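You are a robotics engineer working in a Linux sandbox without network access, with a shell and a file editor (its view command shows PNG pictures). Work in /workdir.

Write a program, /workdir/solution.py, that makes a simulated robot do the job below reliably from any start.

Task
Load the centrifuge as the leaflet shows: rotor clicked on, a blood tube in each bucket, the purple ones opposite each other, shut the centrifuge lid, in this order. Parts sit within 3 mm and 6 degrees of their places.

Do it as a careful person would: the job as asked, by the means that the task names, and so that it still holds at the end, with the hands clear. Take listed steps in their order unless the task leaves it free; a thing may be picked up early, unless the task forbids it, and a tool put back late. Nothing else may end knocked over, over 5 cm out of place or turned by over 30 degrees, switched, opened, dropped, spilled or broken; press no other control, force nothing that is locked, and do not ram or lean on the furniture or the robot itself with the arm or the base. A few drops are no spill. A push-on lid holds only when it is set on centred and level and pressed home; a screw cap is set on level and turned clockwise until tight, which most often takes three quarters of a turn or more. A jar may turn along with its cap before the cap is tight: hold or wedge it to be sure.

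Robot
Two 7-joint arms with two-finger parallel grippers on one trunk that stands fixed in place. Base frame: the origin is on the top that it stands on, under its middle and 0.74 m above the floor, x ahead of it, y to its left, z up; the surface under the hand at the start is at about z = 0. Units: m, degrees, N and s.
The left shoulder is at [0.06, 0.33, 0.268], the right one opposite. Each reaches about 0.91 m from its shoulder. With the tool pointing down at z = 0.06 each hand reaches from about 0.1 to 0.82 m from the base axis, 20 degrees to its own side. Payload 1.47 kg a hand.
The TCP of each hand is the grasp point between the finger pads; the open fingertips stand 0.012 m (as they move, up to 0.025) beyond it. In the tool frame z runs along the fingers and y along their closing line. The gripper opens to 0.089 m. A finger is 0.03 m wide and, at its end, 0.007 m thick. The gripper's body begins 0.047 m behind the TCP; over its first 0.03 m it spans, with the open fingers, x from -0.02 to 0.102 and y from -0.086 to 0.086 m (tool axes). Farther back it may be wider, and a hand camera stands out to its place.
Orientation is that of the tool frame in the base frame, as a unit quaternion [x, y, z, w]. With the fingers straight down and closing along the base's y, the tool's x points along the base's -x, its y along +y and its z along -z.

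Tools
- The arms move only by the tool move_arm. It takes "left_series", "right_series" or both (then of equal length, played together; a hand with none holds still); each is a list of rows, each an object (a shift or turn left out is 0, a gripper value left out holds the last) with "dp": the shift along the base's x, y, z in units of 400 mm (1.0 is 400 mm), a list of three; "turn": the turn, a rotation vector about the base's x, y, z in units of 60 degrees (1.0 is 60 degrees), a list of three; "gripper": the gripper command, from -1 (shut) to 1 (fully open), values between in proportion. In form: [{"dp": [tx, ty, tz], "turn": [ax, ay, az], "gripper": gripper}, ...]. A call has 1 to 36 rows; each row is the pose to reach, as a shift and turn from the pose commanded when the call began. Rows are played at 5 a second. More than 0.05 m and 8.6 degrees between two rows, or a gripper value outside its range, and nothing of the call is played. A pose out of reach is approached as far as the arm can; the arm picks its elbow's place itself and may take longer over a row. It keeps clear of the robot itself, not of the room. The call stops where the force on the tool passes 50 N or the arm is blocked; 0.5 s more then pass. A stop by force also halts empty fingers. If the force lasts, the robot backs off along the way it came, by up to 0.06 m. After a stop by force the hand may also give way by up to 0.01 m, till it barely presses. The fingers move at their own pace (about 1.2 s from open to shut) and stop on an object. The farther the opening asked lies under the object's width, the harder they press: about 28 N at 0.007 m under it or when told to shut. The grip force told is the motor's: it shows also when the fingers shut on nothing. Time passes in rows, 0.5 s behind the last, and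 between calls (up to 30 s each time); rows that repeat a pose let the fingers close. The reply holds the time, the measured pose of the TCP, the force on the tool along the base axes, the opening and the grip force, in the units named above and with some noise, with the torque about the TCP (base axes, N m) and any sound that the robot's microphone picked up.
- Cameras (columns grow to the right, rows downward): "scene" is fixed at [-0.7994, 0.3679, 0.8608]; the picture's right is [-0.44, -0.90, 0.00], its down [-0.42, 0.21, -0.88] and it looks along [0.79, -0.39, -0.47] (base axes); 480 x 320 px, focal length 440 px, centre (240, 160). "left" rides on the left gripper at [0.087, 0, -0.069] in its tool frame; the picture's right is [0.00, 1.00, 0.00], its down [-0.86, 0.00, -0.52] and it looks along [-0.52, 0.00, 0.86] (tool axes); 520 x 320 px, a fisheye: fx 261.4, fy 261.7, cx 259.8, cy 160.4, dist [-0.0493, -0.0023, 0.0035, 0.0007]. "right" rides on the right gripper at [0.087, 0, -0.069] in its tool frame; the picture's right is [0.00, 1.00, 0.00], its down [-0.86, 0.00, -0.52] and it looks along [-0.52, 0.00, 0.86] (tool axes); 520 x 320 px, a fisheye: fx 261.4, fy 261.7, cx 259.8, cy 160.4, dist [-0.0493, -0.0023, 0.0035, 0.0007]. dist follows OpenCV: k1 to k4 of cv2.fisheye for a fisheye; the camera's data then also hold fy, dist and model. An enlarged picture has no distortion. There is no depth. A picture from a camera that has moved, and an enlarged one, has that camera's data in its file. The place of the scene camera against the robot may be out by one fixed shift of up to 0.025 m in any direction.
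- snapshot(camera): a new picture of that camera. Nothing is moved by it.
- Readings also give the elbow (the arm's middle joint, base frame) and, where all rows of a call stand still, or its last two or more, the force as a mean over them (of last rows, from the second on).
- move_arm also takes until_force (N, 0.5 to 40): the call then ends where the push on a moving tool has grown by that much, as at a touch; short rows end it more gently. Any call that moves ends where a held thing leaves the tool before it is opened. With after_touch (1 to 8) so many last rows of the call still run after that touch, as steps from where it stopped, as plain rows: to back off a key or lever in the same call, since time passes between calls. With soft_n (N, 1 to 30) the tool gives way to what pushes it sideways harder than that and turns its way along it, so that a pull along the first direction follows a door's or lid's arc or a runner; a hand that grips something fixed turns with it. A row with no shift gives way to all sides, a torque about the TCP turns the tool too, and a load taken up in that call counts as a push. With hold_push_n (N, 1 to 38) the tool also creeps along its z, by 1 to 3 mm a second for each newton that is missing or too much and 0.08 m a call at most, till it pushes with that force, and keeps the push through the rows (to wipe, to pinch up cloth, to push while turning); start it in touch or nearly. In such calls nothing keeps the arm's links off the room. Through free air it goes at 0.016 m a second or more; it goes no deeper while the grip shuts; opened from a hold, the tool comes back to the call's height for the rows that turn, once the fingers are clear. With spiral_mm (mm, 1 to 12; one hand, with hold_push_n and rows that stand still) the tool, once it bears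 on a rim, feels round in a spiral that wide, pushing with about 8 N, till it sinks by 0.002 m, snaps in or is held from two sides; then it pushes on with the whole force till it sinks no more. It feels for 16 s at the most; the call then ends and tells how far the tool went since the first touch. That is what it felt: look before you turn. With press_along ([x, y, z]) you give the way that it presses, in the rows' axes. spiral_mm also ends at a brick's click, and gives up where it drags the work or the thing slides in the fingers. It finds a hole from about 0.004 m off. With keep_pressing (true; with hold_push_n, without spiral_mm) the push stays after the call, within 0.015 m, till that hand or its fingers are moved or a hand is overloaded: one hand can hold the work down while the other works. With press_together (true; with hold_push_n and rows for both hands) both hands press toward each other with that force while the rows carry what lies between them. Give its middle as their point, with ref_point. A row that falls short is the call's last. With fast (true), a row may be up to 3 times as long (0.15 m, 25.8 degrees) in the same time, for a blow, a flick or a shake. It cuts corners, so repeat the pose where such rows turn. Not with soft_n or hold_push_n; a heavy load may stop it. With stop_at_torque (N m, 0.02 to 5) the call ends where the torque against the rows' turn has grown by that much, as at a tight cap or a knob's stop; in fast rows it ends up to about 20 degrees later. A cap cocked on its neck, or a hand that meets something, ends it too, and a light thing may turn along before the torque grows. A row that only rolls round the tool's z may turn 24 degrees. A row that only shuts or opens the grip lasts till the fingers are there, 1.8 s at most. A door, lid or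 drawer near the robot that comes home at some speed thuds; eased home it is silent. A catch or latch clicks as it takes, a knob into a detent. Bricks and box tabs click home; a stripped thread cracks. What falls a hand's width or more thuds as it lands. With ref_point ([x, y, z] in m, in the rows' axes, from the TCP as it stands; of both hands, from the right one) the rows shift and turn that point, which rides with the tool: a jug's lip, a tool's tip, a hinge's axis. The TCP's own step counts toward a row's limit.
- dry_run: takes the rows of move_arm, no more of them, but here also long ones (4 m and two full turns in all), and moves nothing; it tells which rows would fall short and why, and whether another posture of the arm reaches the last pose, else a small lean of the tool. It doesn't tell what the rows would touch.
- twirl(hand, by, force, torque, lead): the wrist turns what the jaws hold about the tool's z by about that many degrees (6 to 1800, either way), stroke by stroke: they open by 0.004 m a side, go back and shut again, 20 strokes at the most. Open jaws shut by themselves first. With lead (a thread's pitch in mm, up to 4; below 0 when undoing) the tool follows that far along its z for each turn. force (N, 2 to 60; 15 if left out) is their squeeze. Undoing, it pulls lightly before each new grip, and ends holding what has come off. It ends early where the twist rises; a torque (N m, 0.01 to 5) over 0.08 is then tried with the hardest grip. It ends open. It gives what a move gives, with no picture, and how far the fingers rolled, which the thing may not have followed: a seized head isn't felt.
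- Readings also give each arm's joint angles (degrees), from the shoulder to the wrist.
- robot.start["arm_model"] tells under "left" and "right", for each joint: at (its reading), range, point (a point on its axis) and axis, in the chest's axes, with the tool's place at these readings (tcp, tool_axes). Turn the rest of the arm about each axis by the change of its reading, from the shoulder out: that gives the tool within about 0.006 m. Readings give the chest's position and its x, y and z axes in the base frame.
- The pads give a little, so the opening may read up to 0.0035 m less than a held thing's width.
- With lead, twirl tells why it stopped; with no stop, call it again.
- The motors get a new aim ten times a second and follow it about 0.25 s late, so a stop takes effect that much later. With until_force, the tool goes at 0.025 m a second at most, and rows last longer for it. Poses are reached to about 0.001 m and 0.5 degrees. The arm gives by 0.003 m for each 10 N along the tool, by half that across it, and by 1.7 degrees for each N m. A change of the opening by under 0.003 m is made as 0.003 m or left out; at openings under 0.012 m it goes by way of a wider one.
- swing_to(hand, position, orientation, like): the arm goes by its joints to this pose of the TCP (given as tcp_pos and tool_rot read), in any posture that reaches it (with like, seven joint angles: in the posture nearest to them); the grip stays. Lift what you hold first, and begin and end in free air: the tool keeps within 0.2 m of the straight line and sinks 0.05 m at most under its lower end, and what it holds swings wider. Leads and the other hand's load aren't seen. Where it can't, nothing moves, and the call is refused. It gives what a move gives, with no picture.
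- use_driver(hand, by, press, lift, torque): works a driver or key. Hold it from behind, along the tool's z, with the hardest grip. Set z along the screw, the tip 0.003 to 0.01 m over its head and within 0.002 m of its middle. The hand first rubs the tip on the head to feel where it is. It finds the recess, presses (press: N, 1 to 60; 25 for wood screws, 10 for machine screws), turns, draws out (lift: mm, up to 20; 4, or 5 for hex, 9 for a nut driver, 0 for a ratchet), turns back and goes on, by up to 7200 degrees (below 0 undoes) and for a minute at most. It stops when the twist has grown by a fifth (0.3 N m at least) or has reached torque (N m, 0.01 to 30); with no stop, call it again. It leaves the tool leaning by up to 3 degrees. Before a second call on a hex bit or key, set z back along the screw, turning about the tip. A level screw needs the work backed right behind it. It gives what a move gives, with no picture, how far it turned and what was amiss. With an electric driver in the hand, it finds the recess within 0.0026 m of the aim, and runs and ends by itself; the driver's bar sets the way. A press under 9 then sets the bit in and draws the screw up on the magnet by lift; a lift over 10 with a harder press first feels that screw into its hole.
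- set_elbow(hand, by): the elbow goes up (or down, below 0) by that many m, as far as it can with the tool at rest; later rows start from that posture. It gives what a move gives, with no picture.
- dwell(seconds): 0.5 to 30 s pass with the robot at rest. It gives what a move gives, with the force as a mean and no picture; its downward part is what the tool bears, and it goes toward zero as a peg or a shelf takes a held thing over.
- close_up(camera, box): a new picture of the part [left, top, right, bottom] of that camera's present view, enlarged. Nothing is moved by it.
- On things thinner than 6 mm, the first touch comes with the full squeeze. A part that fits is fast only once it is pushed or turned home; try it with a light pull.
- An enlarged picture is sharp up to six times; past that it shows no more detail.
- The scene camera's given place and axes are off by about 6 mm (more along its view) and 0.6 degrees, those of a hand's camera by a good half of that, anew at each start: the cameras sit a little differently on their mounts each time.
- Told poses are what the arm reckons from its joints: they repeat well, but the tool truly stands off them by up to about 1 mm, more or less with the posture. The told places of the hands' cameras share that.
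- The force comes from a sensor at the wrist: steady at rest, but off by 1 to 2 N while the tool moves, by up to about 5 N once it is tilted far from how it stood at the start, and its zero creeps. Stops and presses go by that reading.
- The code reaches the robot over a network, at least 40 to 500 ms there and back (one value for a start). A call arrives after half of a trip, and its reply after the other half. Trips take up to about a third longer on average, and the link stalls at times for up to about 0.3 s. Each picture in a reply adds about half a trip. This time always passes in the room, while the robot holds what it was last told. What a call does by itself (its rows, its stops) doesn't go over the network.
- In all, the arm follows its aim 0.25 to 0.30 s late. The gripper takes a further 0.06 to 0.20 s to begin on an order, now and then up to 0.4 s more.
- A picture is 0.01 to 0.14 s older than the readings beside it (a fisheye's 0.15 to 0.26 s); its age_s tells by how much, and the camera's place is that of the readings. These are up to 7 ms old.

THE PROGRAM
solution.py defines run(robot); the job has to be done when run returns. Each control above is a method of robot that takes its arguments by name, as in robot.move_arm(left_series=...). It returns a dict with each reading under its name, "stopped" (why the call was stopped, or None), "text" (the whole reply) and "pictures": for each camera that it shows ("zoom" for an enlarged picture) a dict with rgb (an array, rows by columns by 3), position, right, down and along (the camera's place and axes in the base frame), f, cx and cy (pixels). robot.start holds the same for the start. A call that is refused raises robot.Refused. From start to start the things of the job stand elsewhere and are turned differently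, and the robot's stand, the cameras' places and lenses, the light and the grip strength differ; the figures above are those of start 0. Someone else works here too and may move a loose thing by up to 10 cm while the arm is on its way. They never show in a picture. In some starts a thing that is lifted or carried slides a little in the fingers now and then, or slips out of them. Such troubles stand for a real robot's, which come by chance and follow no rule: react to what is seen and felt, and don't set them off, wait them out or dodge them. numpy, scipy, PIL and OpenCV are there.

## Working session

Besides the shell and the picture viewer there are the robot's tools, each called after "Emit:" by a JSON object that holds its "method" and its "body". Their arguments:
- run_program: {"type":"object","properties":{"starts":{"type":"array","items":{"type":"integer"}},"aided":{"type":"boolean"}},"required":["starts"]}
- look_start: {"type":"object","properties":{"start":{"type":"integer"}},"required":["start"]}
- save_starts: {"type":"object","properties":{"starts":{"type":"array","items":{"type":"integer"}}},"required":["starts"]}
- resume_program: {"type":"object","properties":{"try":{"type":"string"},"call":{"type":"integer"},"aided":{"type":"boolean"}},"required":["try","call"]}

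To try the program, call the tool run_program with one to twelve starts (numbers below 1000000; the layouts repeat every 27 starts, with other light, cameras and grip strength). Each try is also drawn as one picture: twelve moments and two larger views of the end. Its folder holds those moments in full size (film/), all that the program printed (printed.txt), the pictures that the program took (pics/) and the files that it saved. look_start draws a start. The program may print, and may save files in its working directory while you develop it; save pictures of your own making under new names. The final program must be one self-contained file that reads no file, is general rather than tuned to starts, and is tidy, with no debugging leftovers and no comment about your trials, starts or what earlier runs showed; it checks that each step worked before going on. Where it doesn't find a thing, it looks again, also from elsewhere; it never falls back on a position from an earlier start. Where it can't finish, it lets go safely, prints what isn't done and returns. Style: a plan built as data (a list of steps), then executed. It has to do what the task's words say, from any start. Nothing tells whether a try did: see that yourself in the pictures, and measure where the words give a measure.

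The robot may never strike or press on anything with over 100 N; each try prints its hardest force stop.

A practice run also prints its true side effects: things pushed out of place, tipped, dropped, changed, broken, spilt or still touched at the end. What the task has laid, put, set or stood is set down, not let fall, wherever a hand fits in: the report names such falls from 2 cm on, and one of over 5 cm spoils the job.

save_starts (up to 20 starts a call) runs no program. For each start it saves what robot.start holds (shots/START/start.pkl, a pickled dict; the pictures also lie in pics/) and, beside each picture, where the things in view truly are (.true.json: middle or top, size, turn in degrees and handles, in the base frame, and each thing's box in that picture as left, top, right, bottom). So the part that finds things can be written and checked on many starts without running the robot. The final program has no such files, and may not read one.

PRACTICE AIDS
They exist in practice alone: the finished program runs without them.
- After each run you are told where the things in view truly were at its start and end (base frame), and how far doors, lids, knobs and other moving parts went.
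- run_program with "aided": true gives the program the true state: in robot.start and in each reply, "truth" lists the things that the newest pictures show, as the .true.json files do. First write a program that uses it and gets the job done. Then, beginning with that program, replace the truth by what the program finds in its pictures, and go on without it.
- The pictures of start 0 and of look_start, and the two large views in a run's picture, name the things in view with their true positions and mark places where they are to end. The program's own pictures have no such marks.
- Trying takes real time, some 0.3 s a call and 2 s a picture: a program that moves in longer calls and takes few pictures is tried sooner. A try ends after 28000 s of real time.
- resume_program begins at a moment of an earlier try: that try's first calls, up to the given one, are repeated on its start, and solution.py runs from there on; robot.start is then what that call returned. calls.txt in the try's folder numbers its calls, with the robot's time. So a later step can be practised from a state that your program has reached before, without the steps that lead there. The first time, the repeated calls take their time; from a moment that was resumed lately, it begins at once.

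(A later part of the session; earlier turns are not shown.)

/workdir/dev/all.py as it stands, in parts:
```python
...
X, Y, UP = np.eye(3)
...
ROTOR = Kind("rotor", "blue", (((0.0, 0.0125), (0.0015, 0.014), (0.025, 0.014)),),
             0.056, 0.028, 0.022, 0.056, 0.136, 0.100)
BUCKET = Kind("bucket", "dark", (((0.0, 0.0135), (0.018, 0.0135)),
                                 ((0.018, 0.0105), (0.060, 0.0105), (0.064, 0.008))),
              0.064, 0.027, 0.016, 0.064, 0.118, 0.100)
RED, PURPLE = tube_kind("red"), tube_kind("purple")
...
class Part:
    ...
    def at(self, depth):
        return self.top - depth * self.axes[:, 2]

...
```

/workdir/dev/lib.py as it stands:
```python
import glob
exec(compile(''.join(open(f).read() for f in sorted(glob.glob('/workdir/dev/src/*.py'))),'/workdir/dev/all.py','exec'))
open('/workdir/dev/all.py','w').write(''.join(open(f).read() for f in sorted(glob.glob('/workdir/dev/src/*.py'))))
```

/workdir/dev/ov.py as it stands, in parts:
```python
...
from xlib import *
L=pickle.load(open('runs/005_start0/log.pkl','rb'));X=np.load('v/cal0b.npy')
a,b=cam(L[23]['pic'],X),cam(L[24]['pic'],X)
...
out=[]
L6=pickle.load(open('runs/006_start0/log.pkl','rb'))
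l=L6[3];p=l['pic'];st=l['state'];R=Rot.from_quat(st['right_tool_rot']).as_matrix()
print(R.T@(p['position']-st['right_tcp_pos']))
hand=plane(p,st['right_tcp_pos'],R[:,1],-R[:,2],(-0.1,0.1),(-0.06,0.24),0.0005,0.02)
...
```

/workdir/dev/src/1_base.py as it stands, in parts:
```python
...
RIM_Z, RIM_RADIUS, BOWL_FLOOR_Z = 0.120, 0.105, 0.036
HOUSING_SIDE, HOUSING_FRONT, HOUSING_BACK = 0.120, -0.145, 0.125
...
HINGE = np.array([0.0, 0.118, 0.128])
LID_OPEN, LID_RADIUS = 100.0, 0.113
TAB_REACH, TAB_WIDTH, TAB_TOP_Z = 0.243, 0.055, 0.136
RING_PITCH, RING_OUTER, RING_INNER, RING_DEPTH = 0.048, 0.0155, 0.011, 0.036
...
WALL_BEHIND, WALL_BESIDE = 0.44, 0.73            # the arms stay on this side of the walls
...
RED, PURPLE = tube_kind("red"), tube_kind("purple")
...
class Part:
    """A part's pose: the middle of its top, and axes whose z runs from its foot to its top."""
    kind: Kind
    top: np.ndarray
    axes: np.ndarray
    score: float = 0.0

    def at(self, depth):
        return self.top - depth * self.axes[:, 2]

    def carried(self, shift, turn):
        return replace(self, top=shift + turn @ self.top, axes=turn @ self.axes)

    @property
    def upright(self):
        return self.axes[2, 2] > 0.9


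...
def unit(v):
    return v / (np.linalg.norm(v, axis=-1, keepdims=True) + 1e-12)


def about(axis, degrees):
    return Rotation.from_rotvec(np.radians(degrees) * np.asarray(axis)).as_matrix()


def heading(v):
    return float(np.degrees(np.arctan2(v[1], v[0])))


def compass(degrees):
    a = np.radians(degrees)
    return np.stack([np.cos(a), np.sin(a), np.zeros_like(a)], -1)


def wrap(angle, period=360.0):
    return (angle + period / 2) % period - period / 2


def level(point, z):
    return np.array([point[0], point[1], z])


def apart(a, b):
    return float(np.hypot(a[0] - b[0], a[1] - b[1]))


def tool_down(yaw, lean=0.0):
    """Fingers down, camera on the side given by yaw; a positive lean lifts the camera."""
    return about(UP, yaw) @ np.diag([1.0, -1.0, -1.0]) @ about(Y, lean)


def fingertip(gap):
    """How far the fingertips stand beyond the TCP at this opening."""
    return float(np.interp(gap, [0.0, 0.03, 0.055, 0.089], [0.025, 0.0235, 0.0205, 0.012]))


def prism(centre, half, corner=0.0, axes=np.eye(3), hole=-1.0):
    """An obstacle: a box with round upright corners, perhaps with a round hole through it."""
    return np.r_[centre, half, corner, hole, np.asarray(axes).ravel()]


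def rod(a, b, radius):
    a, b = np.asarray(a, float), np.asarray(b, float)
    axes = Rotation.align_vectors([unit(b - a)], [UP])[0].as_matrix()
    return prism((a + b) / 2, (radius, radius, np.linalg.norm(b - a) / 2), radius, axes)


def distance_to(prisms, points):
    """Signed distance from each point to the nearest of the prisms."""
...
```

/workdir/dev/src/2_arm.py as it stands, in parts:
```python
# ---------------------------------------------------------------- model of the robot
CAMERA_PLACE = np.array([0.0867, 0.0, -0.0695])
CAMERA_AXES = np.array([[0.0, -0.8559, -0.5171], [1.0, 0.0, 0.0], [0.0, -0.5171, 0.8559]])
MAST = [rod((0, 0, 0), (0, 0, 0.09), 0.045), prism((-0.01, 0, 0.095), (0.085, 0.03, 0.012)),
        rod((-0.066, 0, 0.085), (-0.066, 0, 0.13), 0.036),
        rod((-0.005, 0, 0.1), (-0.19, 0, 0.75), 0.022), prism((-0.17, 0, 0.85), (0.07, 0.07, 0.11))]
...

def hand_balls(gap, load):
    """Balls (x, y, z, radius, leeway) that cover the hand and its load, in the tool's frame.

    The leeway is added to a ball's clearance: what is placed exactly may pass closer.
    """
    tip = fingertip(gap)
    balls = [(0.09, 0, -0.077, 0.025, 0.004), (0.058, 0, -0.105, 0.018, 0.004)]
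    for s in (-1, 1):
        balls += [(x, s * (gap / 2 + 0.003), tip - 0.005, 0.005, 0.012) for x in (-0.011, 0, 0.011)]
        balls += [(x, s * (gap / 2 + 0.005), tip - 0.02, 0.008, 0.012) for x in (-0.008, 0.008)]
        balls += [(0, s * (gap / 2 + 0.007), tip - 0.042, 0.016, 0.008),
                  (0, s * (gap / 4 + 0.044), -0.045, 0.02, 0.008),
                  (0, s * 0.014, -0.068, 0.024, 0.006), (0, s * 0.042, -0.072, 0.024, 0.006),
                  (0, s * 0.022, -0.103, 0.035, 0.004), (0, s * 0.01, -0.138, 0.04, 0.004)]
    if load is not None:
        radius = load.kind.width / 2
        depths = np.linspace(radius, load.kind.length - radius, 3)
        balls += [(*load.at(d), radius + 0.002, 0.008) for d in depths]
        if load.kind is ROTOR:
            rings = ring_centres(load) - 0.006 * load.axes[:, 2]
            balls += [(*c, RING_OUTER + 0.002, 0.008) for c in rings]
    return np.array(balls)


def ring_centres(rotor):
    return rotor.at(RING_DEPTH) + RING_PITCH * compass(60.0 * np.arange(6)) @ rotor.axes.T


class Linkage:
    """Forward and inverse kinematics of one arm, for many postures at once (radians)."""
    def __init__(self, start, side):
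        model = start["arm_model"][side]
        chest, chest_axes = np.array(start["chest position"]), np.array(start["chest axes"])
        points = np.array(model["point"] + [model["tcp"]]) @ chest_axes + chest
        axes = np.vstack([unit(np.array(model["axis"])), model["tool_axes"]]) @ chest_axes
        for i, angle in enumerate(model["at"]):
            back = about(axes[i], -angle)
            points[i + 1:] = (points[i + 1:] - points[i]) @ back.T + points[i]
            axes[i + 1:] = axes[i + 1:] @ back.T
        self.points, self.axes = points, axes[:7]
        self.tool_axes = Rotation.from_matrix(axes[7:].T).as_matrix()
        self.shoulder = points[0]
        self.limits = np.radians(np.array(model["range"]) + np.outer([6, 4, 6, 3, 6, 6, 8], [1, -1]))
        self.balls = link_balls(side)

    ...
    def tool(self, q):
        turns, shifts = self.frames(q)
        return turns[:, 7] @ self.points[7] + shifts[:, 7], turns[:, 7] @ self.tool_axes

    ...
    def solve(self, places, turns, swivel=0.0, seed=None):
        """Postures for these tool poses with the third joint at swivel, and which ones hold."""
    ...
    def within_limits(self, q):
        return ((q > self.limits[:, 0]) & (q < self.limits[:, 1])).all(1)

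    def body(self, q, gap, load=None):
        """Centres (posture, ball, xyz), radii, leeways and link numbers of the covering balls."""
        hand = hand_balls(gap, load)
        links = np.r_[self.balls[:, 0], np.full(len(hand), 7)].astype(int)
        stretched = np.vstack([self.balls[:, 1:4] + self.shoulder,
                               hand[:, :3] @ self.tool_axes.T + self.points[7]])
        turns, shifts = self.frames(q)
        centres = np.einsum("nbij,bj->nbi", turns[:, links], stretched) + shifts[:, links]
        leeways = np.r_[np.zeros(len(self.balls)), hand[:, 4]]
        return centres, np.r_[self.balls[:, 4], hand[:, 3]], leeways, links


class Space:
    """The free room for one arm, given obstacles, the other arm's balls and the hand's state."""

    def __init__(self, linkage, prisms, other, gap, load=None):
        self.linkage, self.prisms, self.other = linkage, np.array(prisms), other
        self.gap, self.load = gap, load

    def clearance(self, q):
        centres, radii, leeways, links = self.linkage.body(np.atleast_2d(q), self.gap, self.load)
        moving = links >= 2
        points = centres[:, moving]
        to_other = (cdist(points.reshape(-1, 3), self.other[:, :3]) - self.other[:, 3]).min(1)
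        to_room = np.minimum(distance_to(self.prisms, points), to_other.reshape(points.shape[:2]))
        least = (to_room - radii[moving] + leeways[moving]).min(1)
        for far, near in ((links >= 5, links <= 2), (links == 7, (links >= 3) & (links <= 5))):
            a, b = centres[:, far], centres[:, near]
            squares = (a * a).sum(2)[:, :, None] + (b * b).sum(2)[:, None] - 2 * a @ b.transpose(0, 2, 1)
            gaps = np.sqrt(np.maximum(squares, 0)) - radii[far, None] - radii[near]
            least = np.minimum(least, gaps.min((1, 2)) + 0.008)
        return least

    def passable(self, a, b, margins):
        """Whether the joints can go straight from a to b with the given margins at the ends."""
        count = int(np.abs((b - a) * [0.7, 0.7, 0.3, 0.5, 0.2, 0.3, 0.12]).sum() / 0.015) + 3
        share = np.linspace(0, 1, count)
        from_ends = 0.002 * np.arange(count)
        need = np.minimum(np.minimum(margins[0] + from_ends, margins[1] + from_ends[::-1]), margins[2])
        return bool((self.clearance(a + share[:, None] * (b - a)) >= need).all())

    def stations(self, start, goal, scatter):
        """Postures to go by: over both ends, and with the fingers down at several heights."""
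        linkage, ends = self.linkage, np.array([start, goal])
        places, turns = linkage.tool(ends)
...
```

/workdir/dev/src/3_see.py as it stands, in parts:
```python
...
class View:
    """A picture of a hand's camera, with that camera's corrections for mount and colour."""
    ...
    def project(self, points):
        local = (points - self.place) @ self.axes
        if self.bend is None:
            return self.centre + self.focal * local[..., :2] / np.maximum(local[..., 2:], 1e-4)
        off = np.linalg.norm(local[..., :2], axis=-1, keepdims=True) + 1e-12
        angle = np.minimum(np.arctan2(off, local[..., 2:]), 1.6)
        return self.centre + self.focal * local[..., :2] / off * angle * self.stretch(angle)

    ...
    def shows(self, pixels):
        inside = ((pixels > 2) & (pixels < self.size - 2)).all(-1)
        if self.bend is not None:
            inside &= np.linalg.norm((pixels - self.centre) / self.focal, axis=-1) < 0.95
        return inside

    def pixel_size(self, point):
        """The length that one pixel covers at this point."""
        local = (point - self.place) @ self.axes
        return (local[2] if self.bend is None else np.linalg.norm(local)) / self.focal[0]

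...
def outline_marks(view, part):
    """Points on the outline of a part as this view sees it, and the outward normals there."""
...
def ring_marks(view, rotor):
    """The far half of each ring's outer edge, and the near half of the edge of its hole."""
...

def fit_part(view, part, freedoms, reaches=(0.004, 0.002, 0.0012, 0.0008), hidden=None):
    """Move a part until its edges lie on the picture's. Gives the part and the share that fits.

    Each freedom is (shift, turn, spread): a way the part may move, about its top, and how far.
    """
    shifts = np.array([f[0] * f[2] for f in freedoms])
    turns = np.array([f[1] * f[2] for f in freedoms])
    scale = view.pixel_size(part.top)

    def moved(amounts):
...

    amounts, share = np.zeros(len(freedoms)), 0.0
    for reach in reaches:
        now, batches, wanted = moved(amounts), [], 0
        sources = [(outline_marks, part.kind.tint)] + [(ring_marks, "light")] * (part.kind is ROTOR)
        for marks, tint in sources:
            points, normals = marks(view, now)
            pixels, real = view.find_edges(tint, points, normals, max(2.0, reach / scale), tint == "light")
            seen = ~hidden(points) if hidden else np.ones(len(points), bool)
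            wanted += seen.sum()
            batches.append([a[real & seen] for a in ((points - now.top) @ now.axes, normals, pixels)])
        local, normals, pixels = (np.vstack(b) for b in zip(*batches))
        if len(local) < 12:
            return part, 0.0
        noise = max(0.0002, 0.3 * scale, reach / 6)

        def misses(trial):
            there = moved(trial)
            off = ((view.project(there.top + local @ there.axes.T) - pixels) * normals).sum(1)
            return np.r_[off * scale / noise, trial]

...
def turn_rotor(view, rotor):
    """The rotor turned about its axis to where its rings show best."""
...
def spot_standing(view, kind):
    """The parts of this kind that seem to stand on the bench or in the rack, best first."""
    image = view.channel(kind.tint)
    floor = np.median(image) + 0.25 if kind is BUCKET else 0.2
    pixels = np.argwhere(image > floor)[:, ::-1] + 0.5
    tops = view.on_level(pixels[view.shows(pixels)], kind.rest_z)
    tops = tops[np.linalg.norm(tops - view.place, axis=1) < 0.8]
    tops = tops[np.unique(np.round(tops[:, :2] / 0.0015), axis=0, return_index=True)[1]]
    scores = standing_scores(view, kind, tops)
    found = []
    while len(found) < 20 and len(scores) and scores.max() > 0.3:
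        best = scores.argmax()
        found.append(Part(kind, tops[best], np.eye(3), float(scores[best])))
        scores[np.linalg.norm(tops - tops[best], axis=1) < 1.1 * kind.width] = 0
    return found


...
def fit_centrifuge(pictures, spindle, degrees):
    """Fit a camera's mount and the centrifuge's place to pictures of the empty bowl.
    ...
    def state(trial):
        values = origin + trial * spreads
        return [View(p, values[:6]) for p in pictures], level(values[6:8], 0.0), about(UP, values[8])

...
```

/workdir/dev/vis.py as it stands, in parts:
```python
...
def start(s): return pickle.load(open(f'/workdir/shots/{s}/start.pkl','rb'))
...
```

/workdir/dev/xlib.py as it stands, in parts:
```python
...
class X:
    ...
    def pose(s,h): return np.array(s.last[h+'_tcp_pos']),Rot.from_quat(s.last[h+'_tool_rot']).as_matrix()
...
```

View /workdir/v/m1.png

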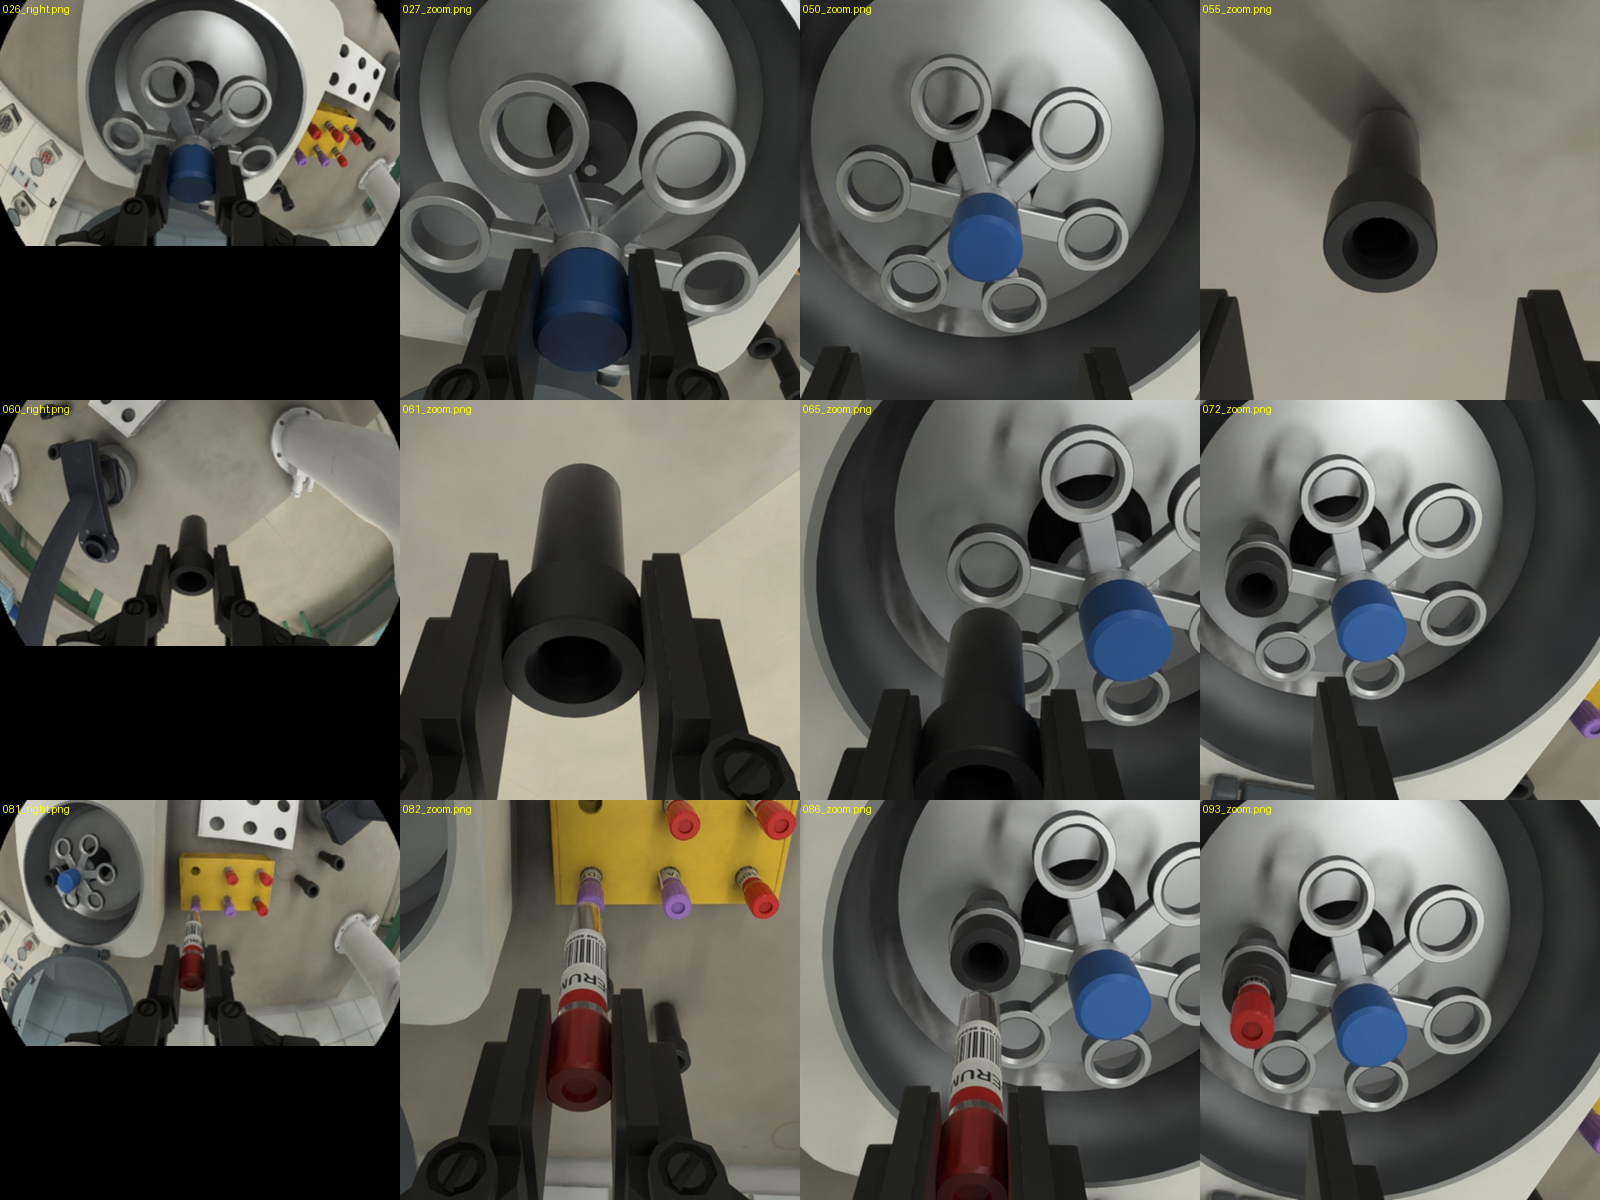

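```bash
cd /workdir; sed -i 's/CAMERA_PLACE = np.array(\[0.0867, 0.0, -0.0695\])/CAMERA_PLACE = np.array([0.087, 0.0, -0.0695])/' dev/src/2_arm.py
cat > dev/t2.py <<'E'
import sys,time,pickle; sys.path.insert(0,'/workdir/dev')
from lib import *
from PIL import Image
import vis
L5=pickle.load(open('runs/005_start0/log.pkl','rb'));L6=pickle.load(open('runs/006_start0/log.pkl','rb'))
fix=np.load('v/cal0b.npy')[:6]; print(fix)
for l in (L6[7],L6[8],L6[13]):
    p=l['pic'];print(p['position'],p['along'],p['cx'],p['cy'],p.get('age_s'),l['state']['right_tcp_pos'],View(p).tool_place)
t=time.time();print(fit_centrifuge([L5[i]['pic'] for i in (7,14)],np.array([0.38,-0.175,0]),-42),time.time()-t)
ims=[]
def show(v,part,txt):
    im=(255*(v.picture['rgb']/255.)**0.6).astype(np.uint8).copy()
    P=[outline_marks(v,part)[0]]+([ring_marks(v,part)[0]] if part.kind is ROTOR else [])
    for u in v.project(np.vstack(P)): cv2.circle(im,(int((u[0]-.5)*16),int((u[1]-.5)*16)),16,(0,255,0),-1,cv2.LINE_AA,4)
    cv2.putText(im,txt,(4,16),0,0.5,(255,255,0));ims.append(im)
O=np.zeros(3)
for l,k in ((L5[17],BUCKET),(L5[19],BUCKET),(L6[10],BUCKET),(L5[21],ROTOR),(L5[22],ROTOR),(L6[15],RED)):
    v=View(l['pic'],fix);t=time.time();c=spot_standing(v,k)
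    if not c: print('none',k.name);continue
    g=c[0]
    if k is ROTOR:g=turn_rotor(v,g)
    p,s=fit_part(v,g,[(X,O,0.01),(Y,O,0.01)]+[(O,UP,10)]*(k is ROTOR))
    print(k.name,[round(x.score,2) for x in c],g.top.round(4),p.top.round(4),round(wrap(heading(p.axes[:,0]),60),1),round(s,2),round(time.time()-t,2));show(v,p,f'{s:.2f}')
for l,k in ((L6[8],ROTOR),(L6[12],BUCKET),(L6[13],BUCKET),(L6[17],RED),(L6[18],RED)):
    v=View(l['pic'],fix);T=v.tool_turn
    g=Part(k,np.array([0,0,fingertip(k.width)-k.grip_depth]),np.diag([1.,-1,-1])).carried(v.tool_place,T)
    if k is ROTOR:g=turn_rotor(v,g)
    p,s=fit_part(v,g,[(T[:,0],O,0.003),(T[:,1],O,0.0007),(T[:,2],O,0.005),(O,T[:,1],5)]+[(O,g.axes[:,2],10)]*(k is ROTOR))
    print('held',k.name,(T.T@(p.top-v.tool_place)*1000).round(1),(T.T@(p.at(k.length)-v.tool_place)*1000).round(1),round(wrap(heading(p.axes[:,0]),60),1),round(s,2));show(v,p,f'{s:.2f}')
C=np.array([0.3855,-0.181,0]);t=C+0.048*compass(-45.)
for l,k,c in ((L6[9],ROTOR,C),(L6[14],BUCKET,t),(L6[19],RED,t)):
    v=View(l['pic'],fix);g=Part(k,level(c,k.seat_z),np.eye(3))
    if k is ROTOR:g=turn_rotor(v,g)
    p,s=fit_part(v,g,[(X,O,0.002),(Y,O,0.002),(UP,O,0.003)]+[(O,UP,10)]*(k is ROTOR))
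    print('seated',k.name,((p.top-g.top)*1000).round(1),round(wrap(heading(p.axes[:,0]),60),1),round(s,2));show(v,p,f'{s:.2f}')
while len(ims)%5: ims.append(ims[0]*0)
Image.fromarray(cv2.resize(np.vstack([np.hstack(ims[i:i+5]) for i in range(0,len(ims),5)]),None,fx=0.7,fy=0.7,interpolation=cv2.INTER_AREA)).save('v/m1.png')
E
python3 dev/t2.py
```

```text
[ 0.00427801  0.0012993   0.00030403  0.00298107  0.00343409 -0.00254821]
[ 0.3401 -0.2556  0.2799] [ 0.2713  0.4398 -0.8562] 259.8 160.4 0.181 [0.3858, -0.1811, 0.2096] [ 0.38582081 -0.1816202   0.21035975]
[ 0.3401 -0.2555  0.28  ] [ 0.2713  0.44   -0.8561] 259.3 268.9 0.194 [0.3858, -0.1811, 0.2096] [ 0.3858207  -0.18150216  0.21047888]
[ 0.3724 -0.2887  0.2855] [ 0.2757  0.4381 -0.8556] 262.6 298.8 0.189 [0.4187, -0.2144, 0.2156] [ 0.41850806 -0.21487752  0.21604831]
(array([ 0.00174031,  0.00067658,  0.00103719,  0.00379371,  0.01307524,
       -0.02163587]), array([ 0.38457955, -0.18138642,  0.        ]), -43.29159106111241, 0.7391304347826086) 0.25423383712768555
bucket [1.21] [ 0.2092 -0.2915  0.064 ] [ 0.2088 -0.2921  0.064 ] 0.0 0.83 0.05
bucket [0.84] [ 0.2077 -0.2895  0.064 ] [ 0.2082 -0.2911  0.064 ] 0.0 0.9 0.08
bucket [1.22] [ 0.0066 -0.1448  0.064 ] [ 0.0019 -0.1488  0.064 ] 0.0 0.8 0.07
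rotor [0.4] [ 0.4772 -0.4237  0.056 ] [ 0.4807 -0.4221  0.056 ] -16.5 0.56 0.1
rotor [0.52] [ 0.4793 -0.4192  0.056 ] [ 0.4798 -0.4242  0.056 ] -13.1 0.84 0.09
red tube [0.74] [ 0.271  -0.0562  0.089 ] [ 0.2725 -0.0548  0.089 ] 0.0 0.95 0.04
held rotor [-2.1  0.3  2. ] [ 1.3  0.3 57.9] 15.6 0.55
held bucket [-1.   0.   8.5] [-0.1  0.  72.5] -0.1 0.93
held bucket [-1.3  0.1  7.2] [ 0.8  0.1 71.2] -1.8 0.63
held red tube [-5.  -0.4 14.5] [-16.8  -0.4  96.6] -11.1 0.8
held red tube [-5.5 -0.4 12.6] [-5.8 -0.4 95.6] -1.9 0.64
seated rotor [-0.   0.4  1.1] 14.5 0.73
seated bucket [-0.3 -0.3 -0.3] 0.0 0.91
seated red tube [ 0.3 -0.2  0.5] 0.0 0.84
```

View /workdir/v/m1.png

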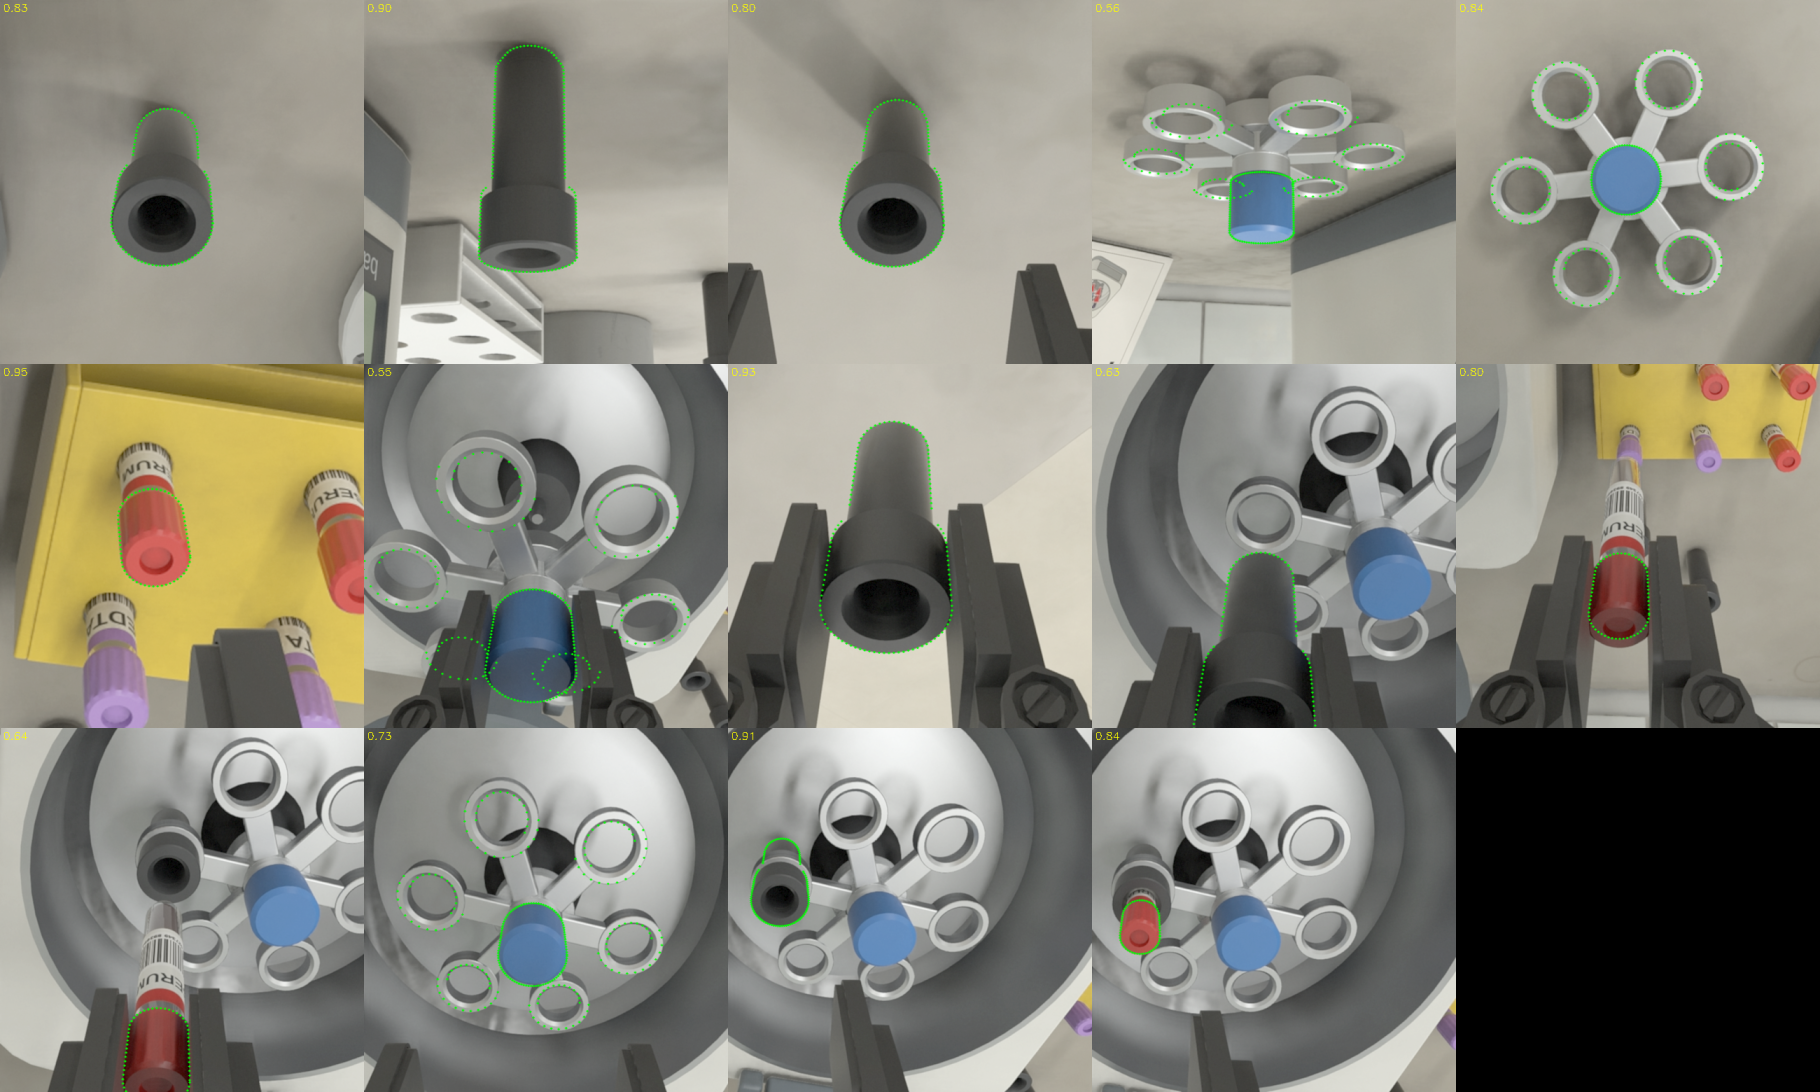

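```bash
cd /workdir; python3 - <<'E'
import re
p='dev/src/2_arm.py'; s=open(p).read()
old=s[s.index('def hand_balls'):s.index('def ring_centres')]
new='''def hand_balls(gap, load):
    """Balls (x, y, z, radius, precision) that cover the hand and its load, in the tool's frame.

    What is placed precisely may pass closer: on a straight move its clearance counts that much more.
    """
    tip = fingertip(gap)
    balls = [(0.09, 0, -0.077, 0.025, 2), (0.058, 0, -0.105, 0.018, 2)]
    for s in (-1, 1):
        balls += [(x, s * (gap / 2 + 0.003), tip - 0.005, 0.005, 4) for x in (-0.011, 0, 0.011)]
        balls += [(x, s * (gap / 2 + 0.005), tip - 0.02, 0.008, 4) for x in (-0.008, 0.008)]
        balls += [(0, s * (gap / 2 + 0.007), tip - 0.042, 0.016, 3),
                  (0, s * (gap / 4 + 0.044), -0.045, 0.02, 2),
                  (0, s * 0.014, -0.068, 0.024, 2), (0, s * 0.042, -0.072, 0.024, 2),
                  (0, s * 0.022, -0.103, 0.035, 2), (0, s * 0.01, -0.138, 0.04, 1.5)]
    if load is not None:
        radius = load.kind.width / 2
        depths = np.linspace(radius, load.kind.length - radius, 3)
        balls += [(*load.at(d), radius + 0.002, 4) for d in depths]
        if load.kind is ROTOR:
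            rings = ring_centres(load) - 0.006 * load.axes[:, 2]
            balls += [(*c, RING_OUTER + 0.002, 4) for c in rings]
    return np.array(balls)


'''
s=s.replace(old,new)
s=s.replace('radii, leeways and link numbers','radii, precisions and link numbers')
s=s.replace('''        leeways = np.r_[np.zeros(len(self.balls)), hand[:, 4]]
        return centres, np.r_[self.balls[:, 4], hand[:, 3]], leeways, links
''','''        precisions = np.r_[np.ones(len(self.balls)), hand[:, 4]]
        return centres, np.r_[self.balls[:, 4], hand[:, 3]], precisions, links
''')
old=s[s.index('class Space'):s.index('    def passable')]
new='''class Space:
    """The free room for one arm, given obstacles, the other arm's balls and the hand's state."""

    def __init__(self, linkage, prisms, other, gap, load=None, precise=False):
        self.linkage, self.prisms, self.other = linkage, np.array(prisms), other
        self.gap, self.load, self.precise = gap, load, precise

    def clearances(self, q):
        """For each posture: the room that the links have, and the room that the hand has."""
        centres, radii, precisions, links = self.linkage.body(np.atleast_2d(q), self.gap, self.load)
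        to_other = (cdist(centres.reshape(-1, 3), self.other[:, :3]) - self.other[:, 3]).min(1)
        room = np.minimum(distance_to(self.prisms, centres), to_other.reshape(centres.shape[:2])) - radii
        room = room * precisions if self.precise else room
        arm = room[:, (links >= 2) & (links < 7)].min(1)
        for far, near in ((links >= 5, links <= 2), (links == 7, (links >= 3) & (links <= 5))):
            a, b = centres[:, far], centres[:, near]
            squares = (a * a).sum(2)[:, :, None] + (b * b).sum(2)[:, None] - 2 * a @ b.transpose(0, 2, 1)
            gaps = np.sqrt(np.maximum(squares, 0)) - radii[far, None] - radii[near]
            arm = np.minimum(arm, gaps.min((1, 2)) + 0.008)
        return np.c_[arm, room[:, links == 7].min(1)]

    def clearance(self, q):
        return self.clearances(q).min(1)

'''
s=s.replace(old,new)
open(p,'w').write(s)

p='dev/src/1_base.py'; s=open(p).read()
s=s.replace('''    score: float = 0.0

''','''    score: float = 0.0       # how clearly it was seen
    doubt: float = 0.0       # how far off its place may be

''')
open(p,'w').write(s)

p='dev/src/3_see.py'; s=open(p).read()
s=s.replace('''def fit_part(view, part, freedoms, reaches=(0.004, 0.002, 0.0012, 0.0008), hidden=None):
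''','''def behind_fingers(view, gap, points):
    """Which points the fingers hide or border on in this view."""
    hidden = np.zeros(len(points), bool)
    for side in (-1, 1):
        corners = np.array([(x, side * (gap / 2 + y), z) for x in (-0.016, 0.016)
                            for y in (-0.0012, 0.012) for z in (-0.035, fingertip(gap) + 0.001)])
        hull = cv2.convexHull(view.project(view.tool_place + corners @ view.tool_turn.T).astype(np.float32))
        hidden |= [cv2.pointPolygonTest(hull, tuple(map(float, p)), False) > 0 for p in view.project(points)]
    return hidden


def fit_part(view, part, freedoms, gap, reaches=(0.004, 0.002, 0.0012, 0.0008)):
''')
s=s.replace("seen = ~hidden(points) if hidden else np.ones(len(points), bool)","seen = ~behind_fingers(view, gap, points)")
s=s.replace("return np.r_[off * scale / noise, trial]","return np.r_[off * scale / noise, 2 * trial]")
s=s.replace('''        found.append(Part(kind, tops[best], np.eye(3), float(scores[best])))
''','''        doubt = 0.006 + 0.02 * float(np.linalg.norm(tops[best] - view.place))
        found.append(Part(kind, tops[best], np.eye(3), float(scores[best]), doubt))
''')
open(p,'w').write(s)
E
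cat > dev/src/4_hand.py <<'E'
# ---------------------------------------------------------------- one hand
class Hand:
    """One arm with its gripper and camera: what it was last told, and what it last read."""

    def __init__(self, robot, side):
        self.robot, self.side = robot, side
        self.linkage = Linkage(robot.start, side)
        self.lens = robot.start["pictures"][side]
        self.fix, self.white = np.zeros(6), np.ones(3)
        self.spindle = None      # where this hand's own camera finds the spindle
        self.load = None         # the part that it holds, in the tool's frame
        self.read(robot.start)
        self.aim = self.place, self.turn

    def read(self, reply):
        self.place = np.array(reply[f"{self.side}_tcp_pos"])
        self.turn = Rotation.from_quat(reply[f"{self.side}_tool_rot"]).as_matrix()
        self.posture = np.radians(reply[f"{self.side}_joint angles"])
        self.force = np.array(reply[f"{self.side}_ft_force"])
        self.gap = reply[f"{self.side}_finger_gap"]
        self.stopped = reply.get("stopped")
        self.clicked = any(f"heard: {sound}" in reply.get("text", "") for sound in ("snap", "click"))

    @property
    def held(self):
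        return self.load.carried(self.place, self.turn)

    def balls(self, postures=None, first_link=0):
        """Balls (x, y, z, radius) that cover this arm, as it stands or in each of the postures."""
        q = np.atleast_2d(self.posture if postures is None else postures)
        centres, radii, _, links = self.linkage.body(q, self.gap, self.load)
        keep = links >= first_link
        return np.c_[centres[:, keep].reshape(-1, 3), np.tile(radii[keep], len(q))]

    def swing(self, posture):
        """Go to a posture by the joints. False if the robot refuses."""
        places, turns = self.linkage.tool(posture[None])
        try:
            self.read(self.robot.swing_to(
                hand=self.side, position=places[0].tolist(), like=np.degrees(posture).tolist(),
                orientation=Rotation.from_matrix(turns[0]).as_quat().tolist()))
        except self.robot.Refused:
            return False
        self.aim = (self.place, self.turn) if self.stopped else (places[0], turns[0])
        return True

    def follow(self, poses, **options):
        """Take the tool through these poses, a row each."""
        place, turn = self.aim
        rows = [{"dp": ((p - place) / 0.4).tolist(),
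                 "turn": (Rotation.from_matrix(r @ turn.T).as_rotvec(degrees=True) / 60).tolist()}
                for p, r in poses]
        self.read(self.robot.move_arm(**{f"{self.side}_series": rows}, **options))
        self.aim = (self.place, self.turn) if self.stopped else poses[-1]

    def slide(self, goal, goal_turn=None, step=0.025, **options):
        """Take the tool straight to a pose. False if it was stopped on the way."""
        place, turn = self.aim
        twist = Rotation.from_matrix((turn if goal_turn is None else goal_turn) @ turn.T).as_rotvec()
        count = min(36, int(max(np.linalg.norm(goal - place) / step, np.linalg.norm(twist) / 0.1)) + 1)
        self.follow([(place + s * (goal - place), Rotation.from_rotvec(s * twist).as_matrix() @ turn)
                     for s in np.arange(1, count + 1) / count], **options)
        if self.stopped and "until_force" in options:
            along = unit(goal - place)
            self.aim = place + along * ((self.place - place) @ along), self.turn
        return not self.stopped

    def open(self, gap):
        command = float(np.clip(2 * gap / 0.089 - 1, -1, 1))
        self.read(self.robot.move_arm(**{f"{self.side}_series": [{"gripper": command}]}))

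    def view_from(self, place, turn):
        """The geometry of a wide picture taken with the tool at this pose."""
        right, down, along = (turn @ CAMERA_AXES).T
        picture = dict(self.lens, position=place + turn @ CAMERA_PLACE, right=right, down=down, along=along)
        return View(picture, self.fix)

    def look(self):
        return View(self.robot.snapshot(camera=self.side)["pictures"][self.side], self.fix, self.white)

    def zoom(self, point, half):
        """An enlarged picture of all that lies within half of the point."""
        wide = self.view_from(self.place, self.turn)
        reach = min(half / wide.pixel_size(point), wide.size[1] / 2)
        middle = np.clip(wide.project(point), reach, wide.size - reach)
        box = np.round(np.r_[middle - reach, middle + reach]).astype(int).tolist()
        return View(self.robot.close_up(camera=self.side, box=box)["pictures"]["zoom"], self.fix, self.white)


E
cat > dev/src/5_bench.py <<'E'
# ---------------------------------------------------------------- model of the bench
def slab(z):
    return prism((0, 0, z - 0.5), (3, 3, 0.5))


class Bench:
    """The centrifuge with what stands around it, the parts that wait and those that are in."""

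    def __init__(self, spindle, degrees):
        self.spindle, self.degrees = spindle, degrees
        self.lid_angle = LID_OPEN
        self.rotor_degrees = None
        self.waiting, self.seated, self.rack = [], [], []

    @property
    def turn(self):
        return about(UP, self.degrees)

    def box(self, origin, centre, half, corner=0.0, tilt=0.0, hole=-1.0):
        """An obstacle in the centrifuge's frame, tilted backward about a line through origin."""
        axes = self.turn @ about(X, -tilt)
        return prism(self.spindle + self.turn @ origin + axes @ centre, half, corner, axes, hole)

    def housing(self, hole=-1.0):
        middle, half = (HOUSING_BACK + HOUSING_FRONT) / 2, (HOUSING_BACK - HOUSING_FRONT) / 2
        return [self.box(0 * UP, (0, 0, RIM_Z / 2), (HOUSING_SIDE, HOUSING_BACK, RIM_Z / 2), 0.035, hole=hole),
                self.box(0 * UP, (0, middle - half + 0.017, RIM_Z / 2), (0.1, 0.02, RIM_Z / 2), 0.02)]

    def lid(self, degrees, spare=0.0):
        """The lid at this angle; with some edge to spare, without its tab."""
        discs = [self.box(HINGE, (0, -HINGE[1], z), (r - spare, r - spare, h), r - spare, degrees)
                 for z, r, h in ((0.003, LID_RADIUS, 0.011), (0.022, 0.095, 0.014))]
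        tab = self.box(HINGE, (0, -TAB_REACH, 0.002), (TAB_WIDTH / 2, 0.013, 0.007), tilt=degrees)
        return discs if spare else discs + [tab]

    def leaflet(self, behind=0.0):
        """The room beside the centrifuge in which the leaflet leans."""
        return self.box(np.array([0.375, 0.02 + behind, 0.0]), (0, 0.1, 0.165), (0.245, 0.1, 0.165), tilt=24)

    def fixtures(self):
        walls = [self.box(0 * UP, (0, WALL_BEHIND + 0.5, 0), (3, 0.5, 3)),
                 self.box(0 * UP, (WALL_BESIDE + 0.5, 0, 0), (0.5, 3, 3))]
        return MAST + walls + [self.leaflet()]

    def from_afar(self):
        """Obstacles for long moves, which pass over all small things."""
        full_bowl = rod(self.spindle, self.spindle + 0.15 * UP, 0.06)
        return self.fixtures() + self.housing() + self.lid(self.lid_angle) + [slab(0.09), full_bowl]

    def close_by(self, without=None):
        """Obstacles for short moves between the small things."""
        parts = [p for p in self.waiting + self.seated
                 if without is None or p.kind is not without.kind or apart(p.top, without.top) > 0.02]
        rods = [rod(p.at(p.kind.length), p.top, p.kind.width / 2) for p in parts]
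        rods += [rod(level(p, 0.0), level(p, 0.046), 0.034) for p in self.rack]
        return self.fixtures() + self.housing(RIM_RADIUS) + self.lid(self.lid_angle) + [slab(0.0)] + rods

    def screens(self):
        """What hides the bench from a camera."""
        return MAST + self.housing() + self.lid(self.lid_angle) + [self.leaflet(0.09)]

    def covers(self, points, edge=0.0):
        local = (points - self.spindle) @ self.turn
        return (np.abs(local[..., 0]) < 0.7 - edge) & (np.abs(local[..., 1] - 0.025) < 0.41 - edge)

    def cells(self):
        """Spots that cover the bench."""
        grid = np.array([(x, y, 0.05) for x in np.arange(-0.65, 0.66, 0.05) for y in np.arange(-0.35, 0.41, 0.05)])
        spots = self.spindle + grid @ self.turn.T
        return spots[distance_to(self.screens(), spots) > 0.01]

    def seat(self, kind, number, spindle):
        """The part as it sits in the end. The seats count from the one along the hinge."""
        if kind is ROTOR:
            return Part(kind, level(spindle, kind.seat_z), self.turn)
        ring = spindle + RING_PITCH * compass(np.float64(self.rotor_degrees + 60 * number))
        return Part(kind, level(ring, kind.seat_z), np.eye(3))

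    def tab(self, degrees, reach=TAB_REACH):
        return self.spindle + self.turn @ (HINGE + about(X, -degrees) @ [0, -reach, 0.002])


def in_sight(eye, points, prisms, samples):
    """Which points can be seen from the eye past the prisms."""
    rays = points[:, None] + np.linspace(0, 0.9, samples)[:, None] * (eye - points)[:, None]
    return distance_to(prisms, rays).min(1) > 0.004


def past_balls(eye, points, balls):
    """Which points can be seen from the eye past the balls."""
    balls = balls[np.linalg.norm(balls[:, :3] - eye, axis=1) > 0.05]
    lengths, rays = np.linalg.norm(points - eye, axis=1), unit(points - eye)
    along = np.clip(rays @ (balls[:, :3] - eye).T, 0, lengths[:, None])
    misses = np.linalg.norm(eye + along[..., None] * rays[:, None] - balls[:, :3], axis=2)
    return (misses > balls[:, 3] + 0.003).all(1)


def coverage(view, cells, screens):
    """How well a wide picture shows each of the cells, from 0 to 1."""
    pixels = view.project(cells)
    worth = np.clip((0.75 - np.linalg.norm(cells - view.place, axis=1)) / 0.35, 0, 1) * view.shows(pixels)
    worth[(pixels[:, 1] > 0.62 * view.size[1]) & (np.abs(pixels[:, 0] - view.centre[0]) > 40)] = 0
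    if worth.any():
        worth[worth > 0] *= in_sight(view.place, cells[worth > 0], screens, 14)
    return worth


E
cat > dev/src/6_ways.py <<'E'
# ---------------------------------------------------------------- choosing postures
YAWS = np.arange(0.0, 360.0, 15.0)
LEANS = (0, 15, -15, 30, 45)
SWIVELS = np.array([0.0, -0.5, 0.5, -1.0, 1.0])
TAB_GRIP_REACH, PAD_BACK = 0.247, 0.008
LID_ANGLES = np.linspace(LID_OPEN, 0.0, 6)


@dataclass
class Way:
    """A short run of tool poses, the postures that reach them and what speaks against it."""
    hand: Hand
    cost: float
    places: np.ndarray = None
    turns: np.ndarray = None
    postures: np.ndarray = None


def cheapest(ways):
    return min(ways, key=lambda way: way.cost)


def best_way(hand, spaces, places, turns, extra=0.0):
    """The best of several runs of poses (run, pose), each pose judged in its own space."""
    linkage, runs = hand.linkage, np.repeat(np.arange(len(places)), len(SWIVELS))
    swivels = np.tile(SWIVELS, len(places))
    costs = np.broadcast_to(extra, len(places))[runs] + 1.2 * np.abs(swivels)
    postures, rooms = np.zeros((len(runs), len(spaces), 7)), np.ones((len(runs), 2))
    alive = np.flatnonzero(np.isfinite(costs))
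    for k, space in enumerate(spaces):
        if len(alive):
            seed = postures[alive, k - 1] if k else None
            q, holds = linkage.solve(places[runs[alive], k], turns[runs[alive], k], swivels[alive], seed)
            postures[alive, k], alive = q, alive[holds]
        if len(alive):
            rooms[alive] = np.minimum(rooms[alive], space.clearances(postures[alive, k]))
            alive = alive[rooms[alive].min(1) > 0.012]
    if not len(alive):
        return Way(hand, np.inf)
    q = postures[alive]
    slack = np.minimum(q - linkage.limits[:, 0], linkage.limits[:, 1] - q).min((1, 2))
    straight_wrist = np.maximum(0, 0.3 - np.abs(q[:, :, 5]).min(1))
    effort = np.abs(q[:, 0] - hand.posture) @ [0.1, 0.1, 0.1, 0.1, 0.2, 0.1, 0.15]
    costs = (costs[alive] + 60 * np.maximum(0, 0.05 - rooms[alive]).sum(1)
             + 3 * np.maximum(0, 0.25 - slack) + 3 * straight_wrist + effort)
    best = costs.argmin()
    return Way(hand, float(costs[best]), places[runs[alive[best]]], turns[runs[alive[best]]], q[best])


def grip_pose(part, turn):
    """Where the TCP is when the pads lie on the part with the tool turned like this."""
    pads = part.at(part.kind.grip_depth - PAD_BACK)
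    return pads - (fingertip(part.kind.width) - PAD_BACK) * turn[..., 2]


def in_tool_frame(part, place, turn):
    return part.carried(-turn.T @ place, turn.T)


def wide_gap(kind):
    return kind.width + (0.018 if kind in (RED, PURPLE) else 0.026)


def narrow_gap(kind):
    return kind.width + (0.02 if kind is ROTOR else 0.011)


def way_to_take(hand, space, part, lean, extra=0.0):
    """Over the part, half way down, at it, and with it lifted."""
    turns = np.array([tool_down(yaw, lean) for yaw in YAWS])
    at = grip_pose(part, turns)
    over = at - 0.06 * turns[:, :, 2]
    over[:, 2] = np.maximum(over[:, 2], 0.135)
    places = np.stack([over, (over + at) / 2, at, at + 0.055 * UP, at + 0.11 * UP], 1)
    return best_way(hand, [space] * 5, places, np.repeat(turns[:, None], 5, 1), extra)


def way_to_seat(hand, space, load, seat, clear_z=0.162):
    """With the load's foot over all else, half way down, and with the load in its seat."""
    spins = 60.0 * np.arange(6) if seat.kind is ROTOR else YAWS
    turns = np.array([about(UP, spin) @ seat.axes @ load.axes.T for spin in spins])
    at = seat.top - turns @ load.top
    rise = (clear_z + seat.kind.length - seat.top[2]) * UP
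    places = np.stack([at + rise, at + rise / 2, at], 1)
    return best_way(hand, [space] * 3, places, np.repeat(turns[:, None], 3, 1))


def way_to_shut(hand, spaces, bench):
    """Over the open lid's tab, then with the tab between the pads at each of the lid's angles."""
    places, turns, extra = [], [], []
    for side in (-90, 90):
        for first in (0, 20, -20, 40, -40):
            for last in (0, 15, -15, 30, -30):
                run = [tool_down(bench.degrees + side, lean) for lean in np.linspace(first, last, len(LID_ANGLES))]
                at = [tab_grip(bench, angle, turn) for angle, turn in zip(LID_ANGLES, run)]
                places.append([at[0] - 0.06 * run[0][:, 2], *at, at[-1] + 0.09 * UP])
                turns.append([run[0], *run, run[-1]])
                extra.append((abs(first) + 2 * abs(last)) / 40)
    return best_way(hand, [spaces[0], *spaces, spaces[-1]], np.array(places), np.array(turns), extra)


def tab_grip(bench, angle, turn):
    return bench.tab(angle, TAB_GRIP_REACH) - (fingertip(TAB_WIDTH) - 0.007) * turn[:, 2]


def rolls_over(hand, space, target):
    """Postures that differ by the last joint alone, with the fingers pointing at the target."""
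    linkage, rolls = hand.linkage, np.radians([-135, -45, 45, 135])
    outward = heading(target - linkage.shoulder)
    for lean in (0, 20, 35, 50):
        for distance in (0.1, 0.14, 0.2):
            for aside in (0, -30, 30):
                turn = tool_down(outward + aside, lean)
                q, _ = linkage.solve((target - distance * turn[:, 2])[None], turn[None])
                postures = np.c_[np.repeat(q[:, :6], len(rolls), 0), rolls]
                there = np.linalg.norm(linkage.tool(q)[0] - target + distance * turn[:, 2]) < 0.002
                sweep = np.linspace(postures[0], postures[-1], 19)
                if there and linkage.within_limits(postures).all() and space.clearance(sweep).min() > 0.022:
                    return postures if hand.posture[6] < 0 else postures[::-1]
    return None


def legs(linkage, start, goal):
    """The straight way of the joints, cut into legs on which the tool keeps near the chord."""
    places = linkage.tool(np.linspace(start, goal, 9))[0]
    astray = np.linalg.norm(places - np.linspace(places[0], places[-1], 9), axis=1).max()
    if astray < 0.09 and places[:, 2].min() > places[[0, -1], 2].min() - 0.025:
        return [goal]
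    return legs(linkage, start, (start + goal) / 2) + legs(linkage, (start + goal) / 2, goal)


E
```

```text
(no output)
```

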